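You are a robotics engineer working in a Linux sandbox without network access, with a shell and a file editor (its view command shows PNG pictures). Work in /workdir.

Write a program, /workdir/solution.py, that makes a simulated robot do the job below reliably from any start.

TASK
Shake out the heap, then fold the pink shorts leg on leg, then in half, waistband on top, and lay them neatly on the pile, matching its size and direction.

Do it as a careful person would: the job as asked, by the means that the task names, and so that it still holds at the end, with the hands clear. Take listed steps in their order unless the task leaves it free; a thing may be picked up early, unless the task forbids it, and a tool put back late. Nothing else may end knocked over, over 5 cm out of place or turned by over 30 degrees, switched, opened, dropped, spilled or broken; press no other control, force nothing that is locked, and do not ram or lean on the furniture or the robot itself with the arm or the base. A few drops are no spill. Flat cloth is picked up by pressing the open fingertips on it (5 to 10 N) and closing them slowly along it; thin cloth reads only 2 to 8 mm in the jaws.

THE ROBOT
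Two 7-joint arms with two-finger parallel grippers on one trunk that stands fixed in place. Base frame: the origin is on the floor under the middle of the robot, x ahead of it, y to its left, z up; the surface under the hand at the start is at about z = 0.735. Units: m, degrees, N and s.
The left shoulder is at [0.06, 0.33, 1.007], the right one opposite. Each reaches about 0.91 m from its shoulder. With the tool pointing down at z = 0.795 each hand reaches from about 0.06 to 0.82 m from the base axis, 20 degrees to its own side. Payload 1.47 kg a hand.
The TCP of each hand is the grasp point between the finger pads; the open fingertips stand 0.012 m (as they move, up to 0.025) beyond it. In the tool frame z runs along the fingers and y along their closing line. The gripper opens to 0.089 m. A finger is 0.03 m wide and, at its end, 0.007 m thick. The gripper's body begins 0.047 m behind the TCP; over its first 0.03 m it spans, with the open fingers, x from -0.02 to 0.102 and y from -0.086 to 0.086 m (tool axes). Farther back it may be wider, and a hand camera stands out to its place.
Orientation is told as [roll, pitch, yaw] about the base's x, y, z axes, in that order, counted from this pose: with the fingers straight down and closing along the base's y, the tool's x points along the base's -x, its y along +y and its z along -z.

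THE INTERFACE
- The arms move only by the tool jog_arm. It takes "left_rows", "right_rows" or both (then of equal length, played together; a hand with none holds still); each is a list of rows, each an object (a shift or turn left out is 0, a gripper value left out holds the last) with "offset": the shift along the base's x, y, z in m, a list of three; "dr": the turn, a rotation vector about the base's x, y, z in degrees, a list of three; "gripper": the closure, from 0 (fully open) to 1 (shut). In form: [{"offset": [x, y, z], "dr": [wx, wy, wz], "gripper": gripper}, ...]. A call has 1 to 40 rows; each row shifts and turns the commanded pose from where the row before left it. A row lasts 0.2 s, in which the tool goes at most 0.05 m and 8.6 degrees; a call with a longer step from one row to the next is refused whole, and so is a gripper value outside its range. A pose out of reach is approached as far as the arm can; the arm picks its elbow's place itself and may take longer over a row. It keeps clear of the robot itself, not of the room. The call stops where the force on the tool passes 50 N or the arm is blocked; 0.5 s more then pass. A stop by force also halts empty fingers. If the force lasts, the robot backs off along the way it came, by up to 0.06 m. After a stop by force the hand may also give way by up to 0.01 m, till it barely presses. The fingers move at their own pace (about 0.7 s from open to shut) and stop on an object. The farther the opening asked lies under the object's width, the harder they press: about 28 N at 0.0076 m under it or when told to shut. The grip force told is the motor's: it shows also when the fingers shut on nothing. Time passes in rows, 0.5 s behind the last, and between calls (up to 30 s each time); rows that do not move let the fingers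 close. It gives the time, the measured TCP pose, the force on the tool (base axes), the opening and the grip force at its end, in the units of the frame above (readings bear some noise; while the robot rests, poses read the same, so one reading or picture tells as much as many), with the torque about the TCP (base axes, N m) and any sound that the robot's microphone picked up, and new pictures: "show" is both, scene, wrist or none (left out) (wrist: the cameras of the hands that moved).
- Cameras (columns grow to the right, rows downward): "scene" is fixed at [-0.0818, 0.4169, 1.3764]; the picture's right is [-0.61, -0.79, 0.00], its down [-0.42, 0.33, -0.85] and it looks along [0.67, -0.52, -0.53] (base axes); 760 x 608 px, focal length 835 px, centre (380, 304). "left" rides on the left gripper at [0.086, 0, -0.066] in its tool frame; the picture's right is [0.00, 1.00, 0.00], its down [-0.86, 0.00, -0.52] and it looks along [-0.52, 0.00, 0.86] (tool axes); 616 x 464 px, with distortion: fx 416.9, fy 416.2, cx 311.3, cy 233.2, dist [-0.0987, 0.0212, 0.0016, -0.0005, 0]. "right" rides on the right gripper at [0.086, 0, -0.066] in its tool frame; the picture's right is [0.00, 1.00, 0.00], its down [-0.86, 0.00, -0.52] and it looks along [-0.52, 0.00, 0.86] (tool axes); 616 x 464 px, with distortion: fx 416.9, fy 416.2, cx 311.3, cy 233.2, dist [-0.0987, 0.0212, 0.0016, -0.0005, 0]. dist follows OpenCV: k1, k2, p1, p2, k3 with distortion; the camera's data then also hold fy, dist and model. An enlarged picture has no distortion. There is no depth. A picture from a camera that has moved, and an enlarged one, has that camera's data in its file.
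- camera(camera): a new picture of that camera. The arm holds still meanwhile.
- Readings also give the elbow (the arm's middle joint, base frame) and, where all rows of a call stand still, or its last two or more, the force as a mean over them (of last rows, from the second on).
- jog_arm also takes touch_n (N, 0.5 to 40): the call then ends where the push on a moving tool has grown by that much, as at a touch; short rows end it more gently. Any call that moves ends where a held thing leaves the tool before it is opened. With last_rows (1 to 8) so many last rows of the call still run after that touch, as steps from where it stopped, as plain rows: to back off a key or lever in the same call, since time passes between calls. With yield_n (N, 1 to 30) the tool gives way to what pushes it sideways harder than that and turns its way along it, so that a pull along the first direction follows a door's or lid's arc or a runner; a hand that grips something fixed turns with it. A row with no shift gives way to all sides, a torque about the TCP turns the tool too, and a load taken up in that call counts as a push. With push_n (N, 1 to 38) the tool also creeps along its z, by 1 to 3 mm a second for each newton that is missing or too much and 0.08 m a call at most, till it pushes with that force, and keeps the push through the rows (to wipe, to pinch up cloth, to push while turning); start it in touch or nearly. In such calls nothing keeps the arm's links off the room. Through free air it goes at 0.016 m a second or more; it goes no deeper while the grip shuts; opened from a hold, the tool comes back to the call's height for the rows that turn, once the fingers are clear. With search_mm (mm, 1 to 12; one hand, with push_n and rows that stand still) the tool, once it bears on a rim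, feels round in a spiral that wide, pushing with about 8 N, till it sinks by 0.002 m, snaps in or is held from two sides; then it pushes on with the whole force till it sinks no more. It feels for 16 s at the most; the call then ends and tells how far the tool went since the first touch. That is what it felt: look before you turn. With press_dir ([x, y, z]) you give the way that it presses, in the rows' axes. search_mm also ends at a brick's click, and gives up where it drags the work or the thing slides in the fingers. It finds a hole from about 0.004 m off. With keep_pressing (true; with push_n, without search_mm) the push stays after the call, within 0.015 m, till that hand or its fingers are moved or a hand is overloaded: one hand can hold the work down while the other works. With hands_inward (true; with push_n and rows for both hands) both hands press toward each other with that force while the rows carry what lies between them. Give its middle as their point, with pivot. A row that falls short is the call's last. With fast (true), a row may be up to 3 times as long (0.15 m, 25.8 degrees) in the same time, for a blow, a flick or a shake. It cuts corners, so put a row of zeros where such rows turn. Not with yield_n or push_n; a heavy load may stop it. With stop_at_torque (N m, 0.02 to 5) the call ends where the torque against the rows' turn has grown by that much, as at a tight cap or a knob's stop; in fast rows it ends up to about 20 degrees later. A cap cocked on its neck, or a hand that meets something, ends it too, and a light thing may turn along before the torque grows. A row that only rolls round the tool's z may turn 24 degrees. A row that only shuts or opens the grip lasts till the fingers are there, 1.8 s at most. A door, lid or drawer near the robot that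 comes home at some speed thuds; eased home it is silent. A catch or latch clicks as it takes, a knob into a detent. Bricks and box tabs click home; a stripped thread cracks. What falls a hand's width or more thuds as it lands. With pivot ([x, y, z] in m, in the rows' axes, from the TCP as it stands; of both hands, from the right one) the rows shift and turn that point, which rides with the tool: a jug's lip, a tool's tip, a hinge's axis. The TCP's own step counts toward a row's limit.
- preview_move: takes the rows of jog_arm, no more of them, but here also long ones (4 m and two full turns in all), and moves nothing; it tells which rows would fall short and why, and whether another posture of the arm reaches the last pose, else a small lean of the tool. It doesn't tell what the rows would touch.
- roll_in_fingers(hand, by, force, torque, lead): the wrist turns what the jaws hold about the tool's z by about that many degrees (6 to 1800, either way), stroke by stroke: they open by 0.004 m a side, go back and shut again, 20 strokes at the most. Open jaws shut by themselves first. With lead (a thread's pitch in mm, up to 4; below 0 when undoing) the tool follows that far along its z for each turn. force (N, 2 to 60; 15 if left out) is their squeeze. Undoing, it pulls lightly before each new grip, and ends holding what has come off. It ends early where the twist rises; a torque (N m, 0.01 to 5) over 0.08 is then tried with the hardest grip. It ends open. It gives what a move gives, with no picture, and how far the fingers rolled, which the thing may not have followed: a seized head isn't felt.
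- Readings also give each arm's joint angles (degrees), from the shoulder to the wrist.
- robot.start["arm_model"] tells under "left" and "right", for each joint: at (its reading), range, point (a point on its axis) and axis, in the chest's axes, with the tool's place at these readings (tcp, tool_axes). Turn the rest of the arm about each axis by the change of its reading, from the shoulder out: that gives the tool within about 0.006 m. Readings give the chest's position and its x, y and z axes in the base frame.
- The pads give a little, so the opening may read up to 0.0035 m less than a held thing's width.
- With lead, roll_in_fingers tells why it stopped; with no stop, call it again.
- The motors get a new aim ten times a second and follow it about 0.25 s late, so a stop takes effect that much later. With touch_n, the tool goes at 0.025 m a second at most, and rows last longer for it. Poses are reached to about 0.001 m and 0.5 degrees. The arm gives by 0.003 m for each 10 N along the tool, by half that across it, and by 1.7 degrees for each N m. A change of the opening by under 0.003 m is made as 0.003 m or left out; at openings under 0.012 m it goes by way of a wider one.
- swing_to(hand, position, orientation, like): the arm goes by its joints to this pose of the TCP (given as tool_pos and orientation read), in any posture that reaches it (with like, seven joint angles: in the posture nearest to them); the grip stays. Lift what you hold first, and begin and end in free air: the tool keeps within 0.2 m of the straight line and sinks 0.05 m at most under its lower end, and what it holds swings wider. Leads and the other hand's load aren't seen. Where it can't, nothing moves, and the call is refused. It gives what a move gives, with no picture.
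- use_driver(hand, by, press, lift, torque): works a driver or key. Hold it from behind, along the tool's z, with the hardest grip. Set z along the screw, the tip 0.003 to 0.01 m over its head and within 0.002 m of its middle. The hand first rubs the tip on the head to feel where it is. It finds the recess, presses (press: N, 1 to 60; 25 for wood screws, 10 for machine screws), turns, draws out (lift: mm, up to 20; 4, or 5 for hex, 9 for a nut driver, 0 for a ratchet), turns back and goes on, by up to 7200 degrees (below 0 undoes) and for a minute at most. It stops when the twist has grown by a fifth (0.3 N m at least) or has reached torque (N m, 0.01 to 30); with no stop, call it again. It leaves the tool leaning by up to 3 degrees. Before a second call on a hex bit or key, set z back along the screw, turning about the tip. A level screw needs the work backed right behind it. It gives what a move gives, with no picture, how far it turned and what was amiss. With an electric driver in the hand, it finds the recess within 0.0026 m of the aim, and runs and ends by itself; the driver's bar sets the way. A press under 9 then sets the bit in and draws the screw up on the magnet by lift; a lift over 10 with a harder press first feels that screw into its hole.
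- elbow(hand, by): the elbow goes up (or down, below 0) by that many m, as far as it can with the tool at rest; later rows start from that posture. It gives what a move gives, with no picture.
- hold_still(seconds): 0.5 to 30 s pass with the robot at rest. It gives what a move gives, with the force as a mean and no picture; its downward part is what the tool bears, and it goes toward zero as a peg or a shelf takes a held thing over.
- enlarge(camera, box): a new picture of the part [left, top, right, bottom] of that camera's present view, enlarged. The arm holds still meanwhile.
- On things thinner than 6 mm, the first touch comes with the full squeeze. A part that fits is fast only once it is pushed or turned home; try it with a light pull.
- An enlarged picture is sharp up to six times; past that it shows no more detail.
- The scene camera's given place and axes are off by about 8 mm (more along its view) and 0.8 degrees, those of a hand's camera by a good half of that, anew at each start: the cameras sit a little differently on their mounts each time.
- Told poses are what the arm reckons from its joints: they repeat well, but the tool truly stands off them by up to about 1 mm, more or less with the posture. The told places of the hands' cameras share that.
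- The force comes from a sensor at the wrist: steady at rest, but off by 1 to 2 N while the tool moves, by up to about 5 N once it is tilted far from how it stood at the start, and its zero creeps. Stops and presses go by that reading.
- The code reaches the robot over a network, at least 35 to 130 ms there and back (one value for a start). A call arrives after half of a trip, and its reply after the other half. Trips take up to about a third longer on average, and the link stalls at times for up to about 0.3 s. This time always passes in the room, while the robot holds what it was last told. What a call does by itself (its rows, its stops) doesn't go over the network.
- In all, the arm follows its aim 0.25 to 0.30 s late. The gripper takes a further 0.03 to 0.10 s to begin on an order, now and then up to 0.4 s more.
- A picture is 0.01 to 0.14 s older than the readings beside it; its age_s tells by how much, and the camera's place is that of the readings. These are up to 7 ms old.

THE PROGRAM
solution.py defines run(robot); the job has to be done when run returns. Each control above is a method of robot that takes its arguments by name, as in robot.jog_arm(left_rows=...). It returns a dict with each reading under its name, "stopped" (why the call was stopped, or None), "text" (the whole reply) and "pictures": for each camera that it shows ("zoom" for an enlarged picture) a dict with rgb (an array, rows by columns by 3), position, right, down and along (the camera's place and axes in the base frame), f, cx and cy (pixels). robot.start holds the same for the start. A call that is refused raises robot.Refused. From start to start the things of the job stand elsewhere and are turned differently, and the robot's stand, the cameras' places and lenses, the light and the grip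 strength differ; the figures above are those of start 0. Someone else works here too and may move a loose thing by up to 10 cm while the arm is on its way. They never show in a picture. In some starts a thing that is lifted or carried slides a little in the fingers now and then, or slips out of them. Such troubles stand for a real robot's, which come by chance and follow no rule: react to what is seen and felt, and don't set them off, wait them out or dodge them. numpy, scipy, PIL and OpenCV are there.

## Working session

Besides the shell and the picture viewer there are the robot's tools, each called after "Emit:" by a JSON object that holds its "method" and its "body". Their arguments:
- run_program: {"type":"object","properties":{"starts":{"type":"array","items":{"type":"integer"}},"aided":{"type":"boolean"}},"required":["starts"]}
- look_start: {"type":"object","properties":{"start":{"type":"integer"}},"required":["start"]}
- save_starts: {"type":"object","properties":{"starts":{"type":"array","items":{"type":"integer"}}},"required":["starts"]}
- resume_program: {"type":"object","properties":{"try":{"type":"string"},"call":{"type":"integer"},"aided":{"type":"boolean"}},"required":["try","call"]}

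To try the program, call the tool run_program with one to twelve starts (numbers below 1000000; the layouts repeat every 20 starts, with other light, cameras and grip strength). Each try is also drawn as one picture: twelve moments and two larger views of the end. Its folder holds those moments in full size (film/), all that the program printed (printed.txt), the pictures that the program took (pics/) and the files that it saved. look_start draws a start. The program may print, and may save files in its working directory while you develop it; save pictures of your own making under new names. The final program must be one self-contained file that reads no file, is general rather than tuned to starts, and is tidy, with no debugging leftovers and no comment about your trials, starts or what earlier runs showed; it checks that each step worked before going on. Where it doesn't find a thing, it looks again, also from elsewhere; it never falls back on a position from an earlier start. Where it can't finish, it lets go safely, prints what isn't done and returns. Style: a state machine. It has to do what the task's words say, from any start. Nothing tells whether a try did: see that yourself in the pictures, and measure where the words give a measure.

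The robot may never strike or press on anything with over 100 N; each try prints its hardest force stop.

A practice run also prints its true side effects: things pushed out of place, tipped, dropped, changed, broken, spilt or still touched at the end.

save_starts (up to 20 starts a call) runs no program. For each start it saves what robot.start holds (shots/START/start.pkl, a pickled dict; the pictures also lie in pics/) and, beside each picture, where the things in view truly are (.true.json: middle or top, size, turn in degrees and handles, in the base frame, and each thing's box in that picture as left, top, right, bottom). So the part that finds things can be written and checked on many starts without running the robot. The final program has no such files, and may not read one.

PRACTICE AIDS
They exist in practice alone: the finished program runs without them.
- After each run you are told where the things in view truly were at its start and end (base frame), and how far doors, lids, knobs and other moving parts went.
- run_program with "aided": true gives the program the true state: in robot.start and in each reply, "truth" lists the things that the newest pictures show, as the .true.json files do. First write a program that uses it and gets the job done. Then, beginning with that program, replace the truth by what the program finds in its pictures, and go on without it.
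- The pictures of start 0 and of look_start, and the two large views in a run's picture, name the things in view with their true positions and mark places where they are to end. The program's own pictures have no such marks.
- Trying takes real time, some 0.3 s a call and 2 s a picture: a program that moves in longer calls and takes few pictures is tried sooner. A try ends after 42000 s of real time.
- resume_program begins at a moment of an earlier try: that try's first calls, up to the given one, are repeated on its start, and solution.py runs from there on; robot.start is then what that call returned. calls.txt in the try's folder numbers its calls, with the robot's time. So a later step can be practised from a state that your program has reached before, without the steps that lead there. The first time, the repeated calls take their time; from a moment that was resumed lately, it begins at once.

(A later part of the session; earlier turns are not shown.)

View /tmp/a.jpg

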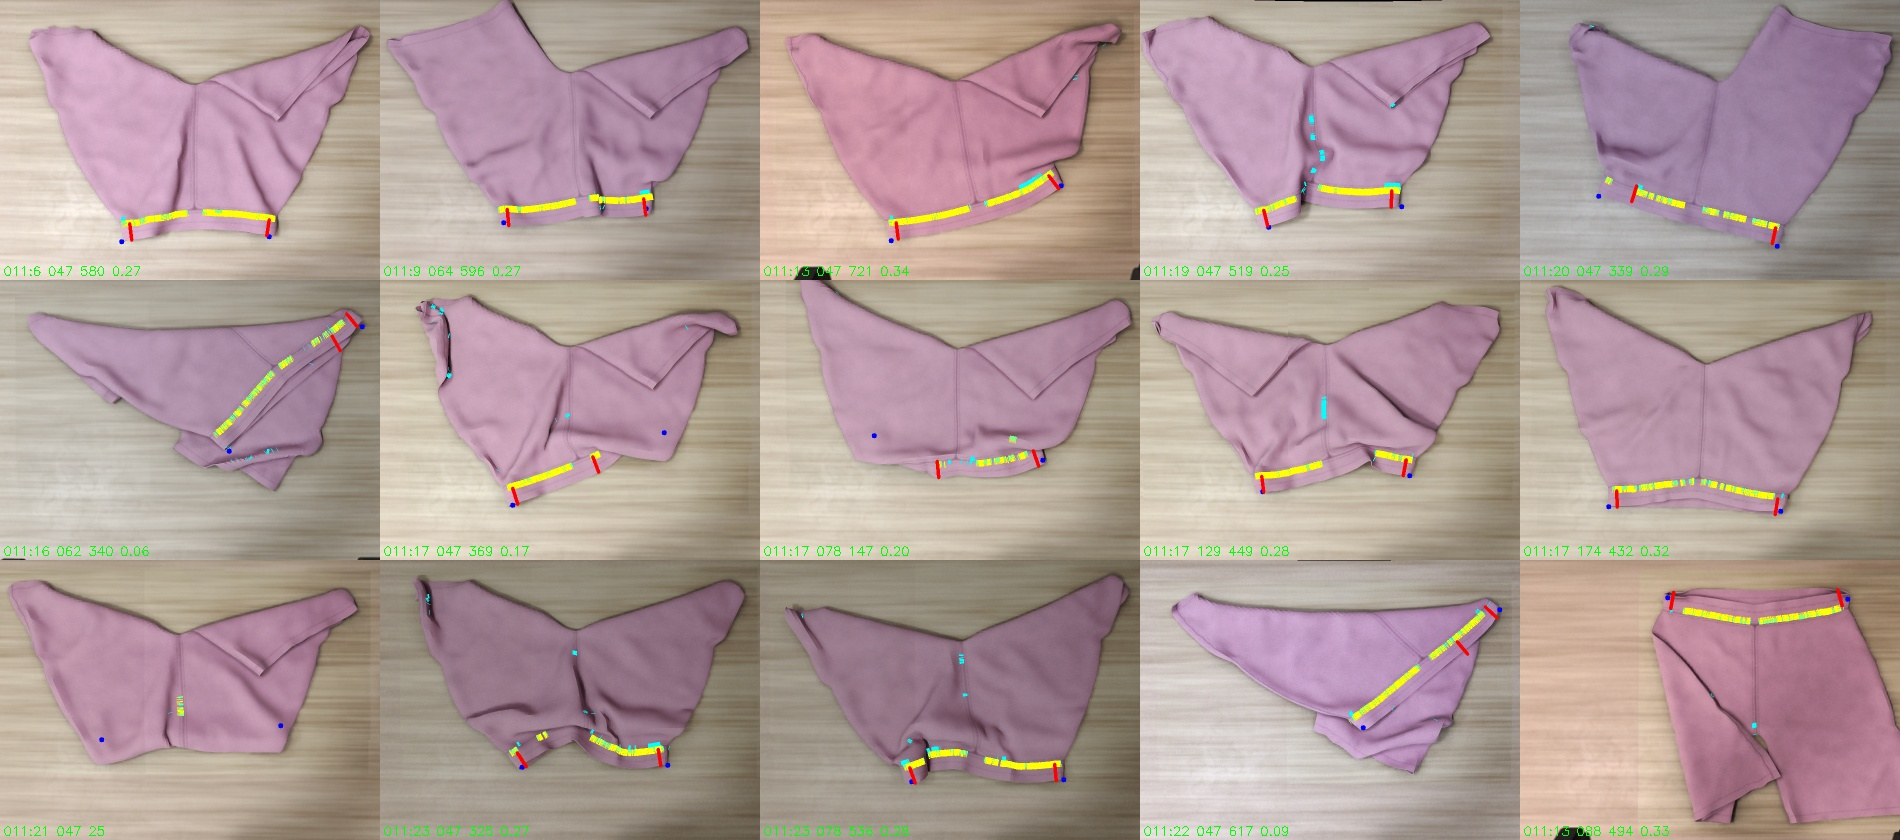

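```bash
cd /workdir; ls; wc -l dev/*.py; cat dev/arms.py
```

```text
__pycache__
build.sh
dev
old
pics
runs
shots
solution.py
start0
   267 dev/arms.py
   148 dev/base.py
    19 dev/brief.py
    13 dev/e1.py
     8 dev/e2.py
    69 dev/e3.py
    79 dev/e4.py
    40 dev/e5.py
   242 dev/e6.py
    14 dev/geo.py
   420 dev/job.py
    11 dev/kin.py
    22 dev/lib.py
    62 dev/mock.py
    27 dev/mock2.py
    35 dev/mock3.py
    16 dev/montage.py
    24 dev/ortho.py
    15 dev/pinches.py
   248 dev/sight.py
    78 dev/spy.py
    12 dev/story.py
    13 dev/t_b2.py
    11 dev/t_f.py
    10 dev/t_h.py
    16 dev/t_r.py
     5 dev/t_v.py
     4 dev/trials.py
    21 dev/views.py
  1949 total
import cv2
import numpy as np
from scipy.sparse.csgraph import connected_components
from scipy.spatial.transform import Rotation

LEFT, RIGHT = "left", "right"
BOTH = (LEFT, RIGHT)
SIDE = {LEFT: 1, RIGHT: -1}
TABLE = 0.735
SHOULDER = {LEFT: np.array([0.06, 0.33, 1.007]), RIGHT: np.array([0.06, -0.33, 1.007])}
REST_YAW = {LEFT: 180.0, RIGHT: -180.0}
PARK = {LEFT: np.array([0.42, 0.52, 1.05, 180, 0, 0]), RIGHT: np.array([0.42, -0.14, 1.05, -180, 0, 0])}
PARK_JOINTS = {LEFT: [16, -18, -37, 117, -11, 77, -17], RIGHT: [25, -14, 2, 118, 0, 76, 27]}
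FULL_OPENING = 0.089
TOOL_DOWN = np.diag([-1.0, 1.0, -1.0])
CAMERA_PLACE = np.array([0.086, 0.0, -0.066])
CAMERA_AXES = np.array([[0, -0.8563, -0.5165], [1, 0, 0], [0, -0.5165, 0.8563]])
WRIST_SPAN = (0.21, 0.625)


def vec(*values):
    return np.array(values, float)


def unit(v):
    return np.asarray(v, float) / (np.linalg.norm(v) + 1e-12)


def dist(a, b):
    return float(np.linalg.norm(np.subtract(a, b)))


def left_of(v):
    return vec(-v[1], v[0])


def heading(v):
    return float(np.degrees(np.arctan2(v[1], v[0])))


def bearing(angle):
    return vec(np.cos(np.radians(angle)), np.sin(np.radians(angle)))


def frame_of(up):
    return np.column_stack([up, left_of(up)])


def within(values, low, high):
    return bool(np.all((np.array(low) < values) & (values < np.array(high))))


def wrap(angle, period=360.0):
    return (angle + period / 2) % period - period / 2


# A pose is [x, y, z, yaw, tilt toward +x, tilt toward +y], in metres and degrees.

def tilt_rotation(tilt):
    return Rotation.from_rotvec([tilt[1], -tilt[0], 0], degrees=True)


def axes_of(pose):
    turn = tilt_rotation(pose[4:]) * Rotation.from_euler("z", pose[3], degrees=True)
    return turn.as_matrix() @ TOOL_DOWN


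def pose_of(place, axes, near_yaw):
    tilt = np.degrees(np.arccos(np.clip(-axes[2, 2], -1, 1))) * unit(axes[:2, 2])
    level = tilt_rotation(tilt).as_matrix().T @ axes @ TOOL_DOWN
    return vec(*place, near_yaw + wrap(heading(level[:, 0]) - near_yaw), *tilt)


def shifted(pose, x=0.0, y=0.0, z=0.0):
    return pose + vec(x, y, z, 0, 0, 0)


def overreach(hand, pose):
    """By how much a pose puts the wrist joint too far from the shoulder, or too near it."""
    along = tilt_rotation(pose[4:]).apply([0, 0, -1.0])
    arm = pose[:3] - 0.247 * along - SHOULDER[hand]
    span = np.hypot(arm @ along, dist(arm, (arm @ along) * along) - 0.076)
    return max(span - WRIST_SPAN[1], WRIST_SPAN[0] - span, 0.0)


def reach(hand, x, y, z, yaw=None, tilt=(0.0, 0.0), lean=None):
    """The pose at a place, leaning as little as will keep the wrist within its span."""
    lean = unit(vec(x, y) - SHOULDER[hand][:2]) if lean is None else lean
    yaw = REST_YAW[hand] if yaw is None else yaw
    best, least = None, np.inf
    for angle in sorted(range(-75, 76, 2), key=abs):
        pose = vec(x, y, z, yaw, *(tilt + lean * (angle - np.sign(angle))))
        excess = overreach(hand, pose)
        if not excess:
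            return pose
        if excess < least:
            best, least = pose, excess
    return best


def camera_pose(hand, place, along=(0, 0, -1.0)):
    """The pose that puts a hand's camera at a place, with +x up in its picture."""
    along = unit(along)
    down = unit(vec(-1, 0, 0) + along * along[0])
    axes = np.column_stack([np.cross(down, along), down, along]) @ CAMERA_AXES.T
    return pose_of(place - axes @ CAMERA_PLACE, axes, REST_YAW[hand])


def finger_length(opening):
    """How far the fingertips stand beyond the TCP."""
    swing = (opening - 0.018) / 0.11
    return 0.055 * np.sqrt(1 - swing ** 2) - 0.030


def tips_at(pose, opening, height):
    """The pose raised or lowered so that its lowest fingertip corner is at a height."""
    up = axes_of(pose)[2]
    drop = 0.015 * abs(up[0]) + (opening / 2 + 0.007) * abs(up[1]) - finger_length(opening) * up[2]
    return vec(pose[0], pose[1], height + drop, *pose[3:])


def closure(opening):
    return float(1 - opening / FULL_OPENING)


class Setback(Exception):
    """A step didn't work, and the state of the cloth has to be found anew."""


class Arms:
    """Pose bookkeeping and the moves that everything else is made of."""

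    def __init__(self, robot):
        self.robot = robot
        self.readings = dict(robot.start)
        self.yaw = {LEFT: self.readings["left_joint angles"][6] + 160,
                    RIGHT: -self.readings["right_joint angles"][6] - 160}

    def pose(self, hand):
        turn = Rotation.from_euler("xyz", self.readings[hand + "_orientation"], degrees=True)
        return pose_of(self.readings[hand + "_tool_pos"], turn.as_matrix() @ TOOL_DOWN, self.yaw[hand])

    def opening(self, hand):
        return self.readings[hand + "_grip_width"]

    def holds(self, hand):
        return 0.0008 < self.opening(hand) < 0.025

    def jog(self, rows, **options):
        reply = self.robot.jog_arm(**{hand + "_rows": rows[hand] for hand in rows}, **options)
        self.readings.update(reply)
        for hand in rows:
            self.yaw[hand] = self.pose(hand)[3]
        stop = reply.get("stopped") or ""
        if stop and "as much as was asked" not in stop:
            raise Setback(stop)
        if "out of reach" in reply["text"]:
            raise Setback("a pose was out of reach")
        return reply

    def play(self, tracks, opening=None, **options):
        """Go through lists of poses, one pose a row."""
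        rows = {hand: [] for hand in tracks}
        for hand, track in tracks.items():
            for here, there in zip([self.pose(hand)] + list(track), track):
                turn = Rotation.from_matrix(axes_of(there) @ axes_of(here).T).as_rotvec(degrees=True)
                row = {"offset": (there - here)[:3].round(5).tolist(), "dr": turn.round(3).tolist()}
                if opening is not None:
                    row["gripper"] = closure(opening)
                if dist(there[:3], here[:3]) > 0.0499 or np.linalg.norm(turn) > 8.55:
                    options["fast"] = True
                rows[hand].append(row)
        count = len(next(iter(rows.values())))
        for first in range(0, count, 40):
            part = {hand: rows[hand][first:first + 40] for hand in rows}
            if "fall short" in self.robot.preview_move(**{hand + "_rows": part[hand] for hand in part})["text"]:
                raise Setback("a pose would be out of reach")
            reply = self.jog(part, **options)
            for hand, track in tracks.items():
                self.yaw[hand] = track[min(first + 40, count) - 1][3]
            if reply.get("stopped"):
                break
        return reply

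    def move(self, ways, step=0.048, **options):
        """Go through waypoints in step with each other; step is the length of a row on each leg."""
        ways = {hand: [self.pose(hand)] + list(way) for hand, way in ways.items()}
        tracks = {hand: [] for hand in ways}
        legs = len(next(iter(ways.values()))) - 1
        for leg, length in enumerate(np.broadcast_to(step, legs)):
            turn = 8.2 if length < 0.05 else min(22.0, 220 * length)
            changes = {hand: way[leg + 1] - way[leg] for hand, way in ways.items()}
            count = int(np.ceil(max(max(np.linalg.norm(c[:3]) / length, np.linalg.norm(c[3:]) / turn, 0.1)
                                    for c in changes.values())))
            for hand, change in changes.items():
                tracks[hand] += [ways[hand][leg] + change * (k + 1) / count for k in range(count)]
        return self.play(tracks, **options)

    def set_opening(self, hands, opening):
        return self.jog({hand: [{"gripper": closure(opening)}] for hand in hands})

    def tuck_elbow(self):
        """Keep the right elbow away from the wall."""
        if self.readings["right_elbow"][1] < -0.42:
            self.readings.update(self.robot.elbow(hand=RIGHT, by=0.1))

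    def untwist(self):
        """Bring an empty arm whose upper arm has crept round back to its usual posture."""
        for hand in BOTH:
            if abs(self.readings[hand + "_joint angles"][2]) > 45:
                self.move({hand: [PARK[hand]]}, 0.1)
                try:
                    self.readings.update(self.robot.swing_to(hand=hand, position=PARK[hand][:3].tolist(),
                                                             orientation=[0, 0, 180], like=PARK_JOINTS[hand]))
                except self.robot.Refused as refusal:
                    print(f"The {hand} arm keeps its posture: {refusal}")

    def zoom(self, hand, box):
        return self.robot.enlarge(camera=hand, box=[int(v) for v in box])["pictures"]["zoom"]


def camera_matrix(picture):
    return np.array([[picture["f"], 0, picture["cx"]], [0, picture.get("fy", picture["f"]), picture["cy"]], [0, 0, 1]])


def camera_axes(picture):
    return np.column_stack([picture["right"], picture["down"], picture["along"]])


def to_table(picture, pixels, height):
    """Where the rays through some pixels meet a level plane."""
    lens = np.array(picture.get("dist", [0] * 5), float)
    flat = cv2.undistortPoints(np.array(pixels, float).reshape(-1, 1, 2), camera_matrix(picture), lens)[:, 0]
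    rays = np.c_[flat, np.ones(len(flat))] @ camera_axes(picture).T
    eye = np.array(picture["position"])
    return eye[:2] + rays[:, :2] * ((height - eye[2]) / rays[:, 2:])


def to_pixels(picture, points, height):
    """Where points of a level plane show in a picture."""
    points = np.reshape(points, (-1, 2))
    seen = (np.c_[points, np.full(len(points), height)] - picture["position"]) @ camera_axes(picture)
    x, y = np.clip(seen[:, :2] / np.maximum(seen[:, 2:], 1e-3), -1.5, 1.5).T
    k1, k2, p1, p2, _ = picture.get("dist", [0] * 5)
    r = x * x + y * y
    bend = 1 + k1 * r + k2 * r * r
    bent = np.c_[x * bend + 2 * p1 * x * y + p2 * (r + 2 * x * x), y * bend + 2 * p2 * x * y + p1 * (r + 2 * y * y)]
    matrix = camera_matrix(picture)
    return bent * matrix.diagonal()[:2] + matrix[:2, 2]


def is_pink(rgb):
    red, green, blue = cv2.split(cv2.GaussianBlur(rgb, (0, 0), 0.8).astype(np.float32) + 4)
    tint = np.log(blue / green) + 0.6 * np.log(red / green)
    return ((tint > 0.15) & (red > 0.97 * blue) & (red > 1.1 * green) & (red > 40)).astype(np.uint8)


def is_blue(rgb):
    red, _, blue = cv2.split(cv2.GaussianBlur(rgb, (0, 0), 0.8).astype(np.float32) + 4)
    return ((blue > 1.15 * red) & (blue > 50)).astype(np.uint8)


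def largest_patch(mask):
    count, labels, stats, _ = cv2.connectedComponentsWithStats(cv2.morphologyEx(mask, cv2.MORPH_OPEN, np.ones((3, 3))))
    if count < 2:
        return np.zeros_like(mask)
    return (labels == 1 + np.argmax(stats[1:, cv2.CC_STAT_AREA])).astype(np.uint8)
```

```bash
cd /workdir; cat dev/sight.py
```

```text
CELL = 0.001
MAP_CORNER = vec(0.86, 0.92)
MAP_SIZE = (740, 1460)
BAND_WIDTH = 0.039
CLOTH = TABLE + 0.007
PILE_TOP = TABLE + 0.032


def to_cells(points):
    return ((MAP_CORNER - points) / CELL)[..., ::-1]


def to_places(cells):
    return MAP_CORNER - np.asarray(cells, float)[..., ::-1] * CELL


class Plan:
    """The table seen from straight above, put together from a picture and its enlargements."""

    def __init__(self, pictures, height, colour_test=is_pink):
        self.rgb = np.zeros(MAP_SIZE + (3,), np.uint8)
        self.shade = np.zeros(MAP_SIZE, np.float32)
        rows, columns = np.mgrid[1.5:MAP_SIZE[0]:4, 1.5:MAP_SIZE[1]:4]
        places = to_places(np.dstack([columns, rows]))
        for picture in pictures:
            pixels = to_pixels(picture, places, height).reshape(places.shape).astype(np.float32)
            pixels = cv2.resize(pixels, MAP_SIZE[::-1])
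            seen = cv2.inRange(pixels, (2, 2), tuple(float(v - 3) for v in picture["rgb"].shape[1::-1])) > 0
            rgb = cv2.remap(picture["rgb"], pixels, None, cv2.INTER_CUBIC)[seen].astype(np.float32)
            if picture is not pictures[0] and seen.any():
                rgb *= self.rgb[seen].mean(0) / rgb.mean(0)
            self.rgb[seen] = np.clip(rgb, 0, 255)
            self.shade[seen] = np.log(rgb.sum(1) + 10)
        patch = largest_patch(cv2.morphologyEx(colour_test(self.rgb), cv2.MORPH_CLOSE, np.ones((5, 5))))
        outlines = cv2.findContours(patch, cv2.RETR_EXTERNAL, cv2.CHAIN_APPROX_NONE)[0]
        if not outlines or len(outlines[0]) < 200:
            raise Setback("nothing of that colour is in view")
        self.mask = cv2.drawContours(patch, outlines, 0, 1, cv2.FILLED)
        self.outline = to_places(outlines[0][:, 0])
        self.points = to_places(np.argwhere(self.mask[::3, ::3])[:, ::-1] * 3)
        self.area = float(self.mask.sum()) * CELL ** 2

    def covers(self, places):
        columns, rows = np.moveaxis(np.round(to_cells(places)).astype(int), -1, 0)
        return self.mask[np.clip(rows, 0, MAP_SIZE[0] - 1), np.clip(columns, 0, MAP_SIZE[1] - 1)] > 0

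    def farthest(self, way):
        return self.outline[np.argmax(self.outline @ way)]

    def nearest(self, place):
        return self.outline[np.argmin(np.linalg.norm(self.outline - place, axis=1))]

    def inward(self, place, radius=0.06):
        """The direction from a place on the outline into the cloth."""
        return unit(self.points[np.linalg.norm(self.points - place, axis=1) < radius].mean(0) - place)

    def sharpest_tip(self, away_from):
        """The most pointed corner of the outline, preferably not near some places."""
        tips = cv2.convexHull(self.outline.astype(np.float32))[:, 0].astype(float)
        cost = [np.sum(np.linalg.norm(self.points - tip, axis=1) < 0.08)
                + 400 * np.any(np.linalg.norm(away_from - tip, axis=1) < 0.09) for tip in tips]
        return tips[np.argmin(cost)]

    def creases(self):
        """The area of sharp shading away from the outline."""
        slope = np.hypot(*np.gradient(cv2.GaussianBlur(self.shade, (0, 0), 2.5)))
        return float(np.sum(slope[cv2.erode(self.mask, np.ones((41, 41))) > 0] > 0.03)) * CELL ** 2

    def longest_flap(self):
        """How far anything narrow sticks out of the cloth's body."""
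        body = cv2.morphologyEx(self.mask, cv2.MORPH_OPEN, cv2.getStructuringElement(cv2.MORPH_ELLIPSE, (51, 51)))
        return float(cv2.distanceTransform(1 - body, cv2.DIST_L2, 3)[self.mask > 0].max()) * CELL

    def edge_from(self, place, way, limit=0.4):
        """Where a walk from a place leaves the cloth, or None."""
        walk = place + np.outer(np.arange(0, limit, CELL), way)
        outside = ~self.covers(walk)
        return walk[np.argmax(outside)] if outside.any() else None

    def band_marks(self):
        """Points of the waistband's seam, and for each the direction toward the band's free edge.

        The seam is a dark line between two rows of stitches. A third row, 24 mm to one side,
        tells it from the other seams."""
        middle, radius = cv2.minEnclosingCircle(to_cells(self.outline).astype(np.float32))
        size = int(2 * radius) + 70
        places, ways = [], []
        for angle in range(0, 180, 6):
            turn = cv2.getRotationMatrix2D(middle, angle, 1.0)
            turn[:, 2] += size / 2 - vec(*middle)
            back = cv2.invertAffineTransform(turn)
            line = cv2.sepFilter2D(cv2.warpAffine(self.shade, turn, (size, size)), -1,
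                                   cv2.getGaussianKernel(21, 4.5), vec(1, 1, 0, -4, 0, 1, 1) / 4)
            rows, columns = np.nonzero(line[30:-30] > 0.03)
            found = to_places(np.c_[columns, rows + 30] @ back[:, :2].T + back[:, 2])
            profiles = line[rows[:, None] + np.arange(61), columns[:, None]]
            for sign in (1, -1):
                across, way = profiles[:, ::sign], -sign * back[::-1, 1]
                third = across[:, 52:57].max(1)
                good = ((across[:, 30] >= across[:, 24:37].max(1))
                        & (np.minimum(across[:, 24:26].max(1), across[:, 35:37].max(1)) > 0.012)
                        & (third > 0.016) & (third < 0.08) & (abs(across[:, 42:49]).max(1) < 0.6 * third)
                        & self.covers(found - way * 0.008) & self.covers(found + way * 0.028))
                places += list(found[good])
                ways += [way] * int(good.sum())
        return np.reshape(places, (-1, 2)), np.reshape(ways, (-1, 2))

    def band(self):
        """The longest run of the waistband's seam and the runs in line with it, in order from right to left."""
        places, ways = self.band_marks()
        if len(places) < 30:
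            return places[:0], ways[:0]
        places, ways = places[::2], ways[::2]
        steps = places[:, None] - places
        lengths = np.linalg.norm(steps, axis=2)
        aside = abs(np.sum(steps * (ways[:, None] + ways), axis=2)) / 2
        linked = (lengths < 0.09) & (aside < 0.003 + 0.15 * lengths) & (ways @ ways.T > 0.9 - 3 * lengths)
        backed = (linked & (lengths < 0.015)).sum(1) >= 8
        labels = connected_components(linked & backed & backed[:, None])[1]
        sizes = np.bincount(labels)
        longest = labels == np.argmax(sizes)
        way = unit(ways[longest].mean(0))
        in_line = np.all(abs((places - places[longest].mean(0)) @ frame_of(way)) < (0.11, 0.32), axis=1)
        run = np.flatnonzero(longest | (in_line & (ways @ way > 0.5) & (sizes[labels] >= 10)))
        run = run[np.argsort(places[run] @ left_of(way))]
        near = (linked & (lengths < 0.025))[np.ix_(run, run)]
        return places[run], np.array([unit(way) for way in near @ ways[run]])

    def band_grips(self, places, ways):
        """The two outermost places where the waistband's edge lies bare, each with the way inward."""
        grips = []
        for sign in (1, -1):
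            for place, way in list(zip(places, ways))[::-sign][::3]:
                along = left_of(way) * sign
                side = self.edge_from(place + way * 0.02, along, 0.065)
                place = place - along * 0.015 if side is None else side - way * 0.02 - along * 0.018
                edge = self.edge_from(place + way * 0.02, way, 0.05)
                if edge is not None and self.covers(place + way * 0.02):
                    depth = np.clip((edge - place) @ way, BAND_WIDTH - 0.012, BAND_WIDTH + 0.008)
                    grips.append((place + way * depth, -way))
                    break
        return grips


class Flat:
    """Landmarks of shorts that lie spread out with the waistband away from the robot."""

    def __init__(self, plan):
        self.waist = {hand: plan.farthest(bearing(30 * side)) for hand, side in SIDE.items()}
        self.hem = {hand: plan.farthest(bearing(130 * side)) for hand, side in SIDE.items()}
        self.top = (self.waist[LEFT] + self.waist[RIGHT]) / 2
        first, last = (np.argmin(np.linalg.norm(plan.outline - self.hem[hand], axis=1)) for hand in BOTH)
        inseam = np.roll(plan.outline, -first, 0)[:(last - first) % len(plan.outline) + 1]
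        self.up = left_of(unit(self.waist[RIGHT] - self.waist[LEFT]))
        fork = int(np.argmax(inseam @ self.up))
        self.crotch = inseam[inseam @ self.up >= inseam[fork] @ self.up - 0.012].mean(0)
        self.inner_hem = {hand: leg[np.argmax(leg @ bearing(-130 * SIDE[hand]))]
                          for hand, leg in ((LEFT, inseam[:fork + 1]), (RIGHT, inseam[fork:]))}
        self.area = plan.area

    def is_spread(self):
        """Whether the outline is that of shorts with nothing folded over or tucked under."""
        return (within(dist(*self.waist.values()), 0.33, 0.40) and within(self.area, 0.213, 0.25)
                and within((self.top - self.crotch) @ frame_of(self.up), (0.265, -0.03), (0.315, 0.03))
                and all(within(dist(self.waist[hand], self.hem[hand]), 0.45, 0.51)
                        and within(dist(self.hem[hand], self.inner_hem[hand]), 0.22, 0.28)
                        and within(dist(self.crotch, self.inner_hem[hand]), 0.165, 0.21) for hand in BOTH))


class Pile:
    """The pile's rectangle; `up` points from its fold to its waistband."""

    def __init__(self, picture):
        self.outline = outline = Plan([picture], PILE_TOP, is_blue).outline
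        middle, _, angle = cv2.minAreaRect(outline.astype(np.float32))
        self.middle = vec(*middle)
        axes = [bearing(angle + 90 * k) for k in range(4)]
        self.up = min(axes, key=lambda up: np.max((outline - self.middle) @ (up - left_of(up))))
        for _ in range(2):
            frame = frame_of(self.up)
            along, across = ((outline - self.middle) @ frame).T
            fold = (along < along.min() + 0.02) & (abs(across - 0.015) < 0.1)
            side = (across > across.max() - 0.02) & (abs(along) < 0.1)
            self.size = vec(np.ptp(along), np.ptp(across))
            if min(fold.sum(), side.sum()) < 100 or not within(self.size, (0.24, 0.27), (0.31, 0.35)):
                raise Setback("the pile doesn't show whole")
            slope = np.polyfit(along[side], across[side], 1)[0] - np.polyfit(across[fold], along[fold], 1)[0]
            self.middle = self.middle + frame @ vec(along.max() + along.min(), across.max() + across.min()) / 2
            self.up = unit(frame @ vec(1, slope / 2))
        self.left_edge = outline[:, 1].max()

    def local(self, places):
        return (places - self.middle) @ frame_of(self.up)

    def is_under(self, place, margin):
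        return bool(np.all(abs(self.local(place)) < self.size / 2 + margin))

    def faults(self, plan):
        """What is wrong with the folded shorts on the pile."""
        spots, (seam, ways) = self.local(plan.outline), plan.band()
        low, high = spots.min(0), spots.max(0)
        checks = {
            "their edges aren't over the pile's": np.all(abs(np.r_[high, -low] - np.tile(self.size / 2, 2)) < 0.024),
            "their size isn't the pile's": within(high - low - self.size, -0.012, 0.033),
            "they aren't square": plan.area > 0.8 * np.prod(self.size),
            "something sticks out": plan.longest_flap() < 0.025,
            "they aren't smooth": plan.creases() < 0.006,
            "the waistband doesn't show on top": (len(seam) > 20 and unit(ways.mean(0)) @ self.up > 0.97
                                                  and np.median(self.local(seam)[:, 0]) > high[0] - 0.075),
        }
        return [fault for fault, fine in checks.items() if not fine]


class Strip:
    """Shorts folded leg on leg: `corner` is where the middle fold meets the waistband's edge."""

    def __init__(self, plan, up):
        self.plan, self.up = plan, up
        for _ in range(2):
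            frame = frame_of(self.up)
            along, across = (plan.outline @ frame).T
            depth = np.percentile(along, 94) - along
            fold = (depth > 0.03) & (depth < 0.25) & (across > across.max() - 0.07)
            if fold.sum() < 100:
                raise Setback("the middle fold doesn't show")
            self.corner = frame @ vec(np.percentile(along, 94), np.median(across[fold]))
            self.up = unit(frame @ vec(1, np.polyfit(along[fold], across[fold], 1)[0]))
        self.spots = (self.corner - plan.outline) @ frame_of(self.up)
        self.length, self.width = self.spots.max(0)
        self.skew = wrap(heading(self.up) - heading(up))

    def place(self, depth, offset):
        return self.corner - self.up * depth - left_of(self.up) * offset

    def edges(self, depth):
        """How far the left and the right edge are from the fold's line, at a depth below the waistband's edge."""
        offsets = self.spots[np.argsort(abs(self.spots[:, 0] - depth))[:16], 1]
        return offsets.min(), offsets.max()

    def is_folded(self):
        return (abs(self.skew) < 8 and within(vec(self.length, self.width), (0.45, 0.29), (0.495, 0.345))
                and within(self.plan.area, 0.105, 0.13) and self.plan.creases() < 0.006)

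    def is_even(self):
        """Whether the fold runs through the crotch, so that the halves are equally wide."""
        return self.edges(0.02)[1] < 0.212 and self.edges(0.36)[0] > 0.008 and self.width < 0.335
```

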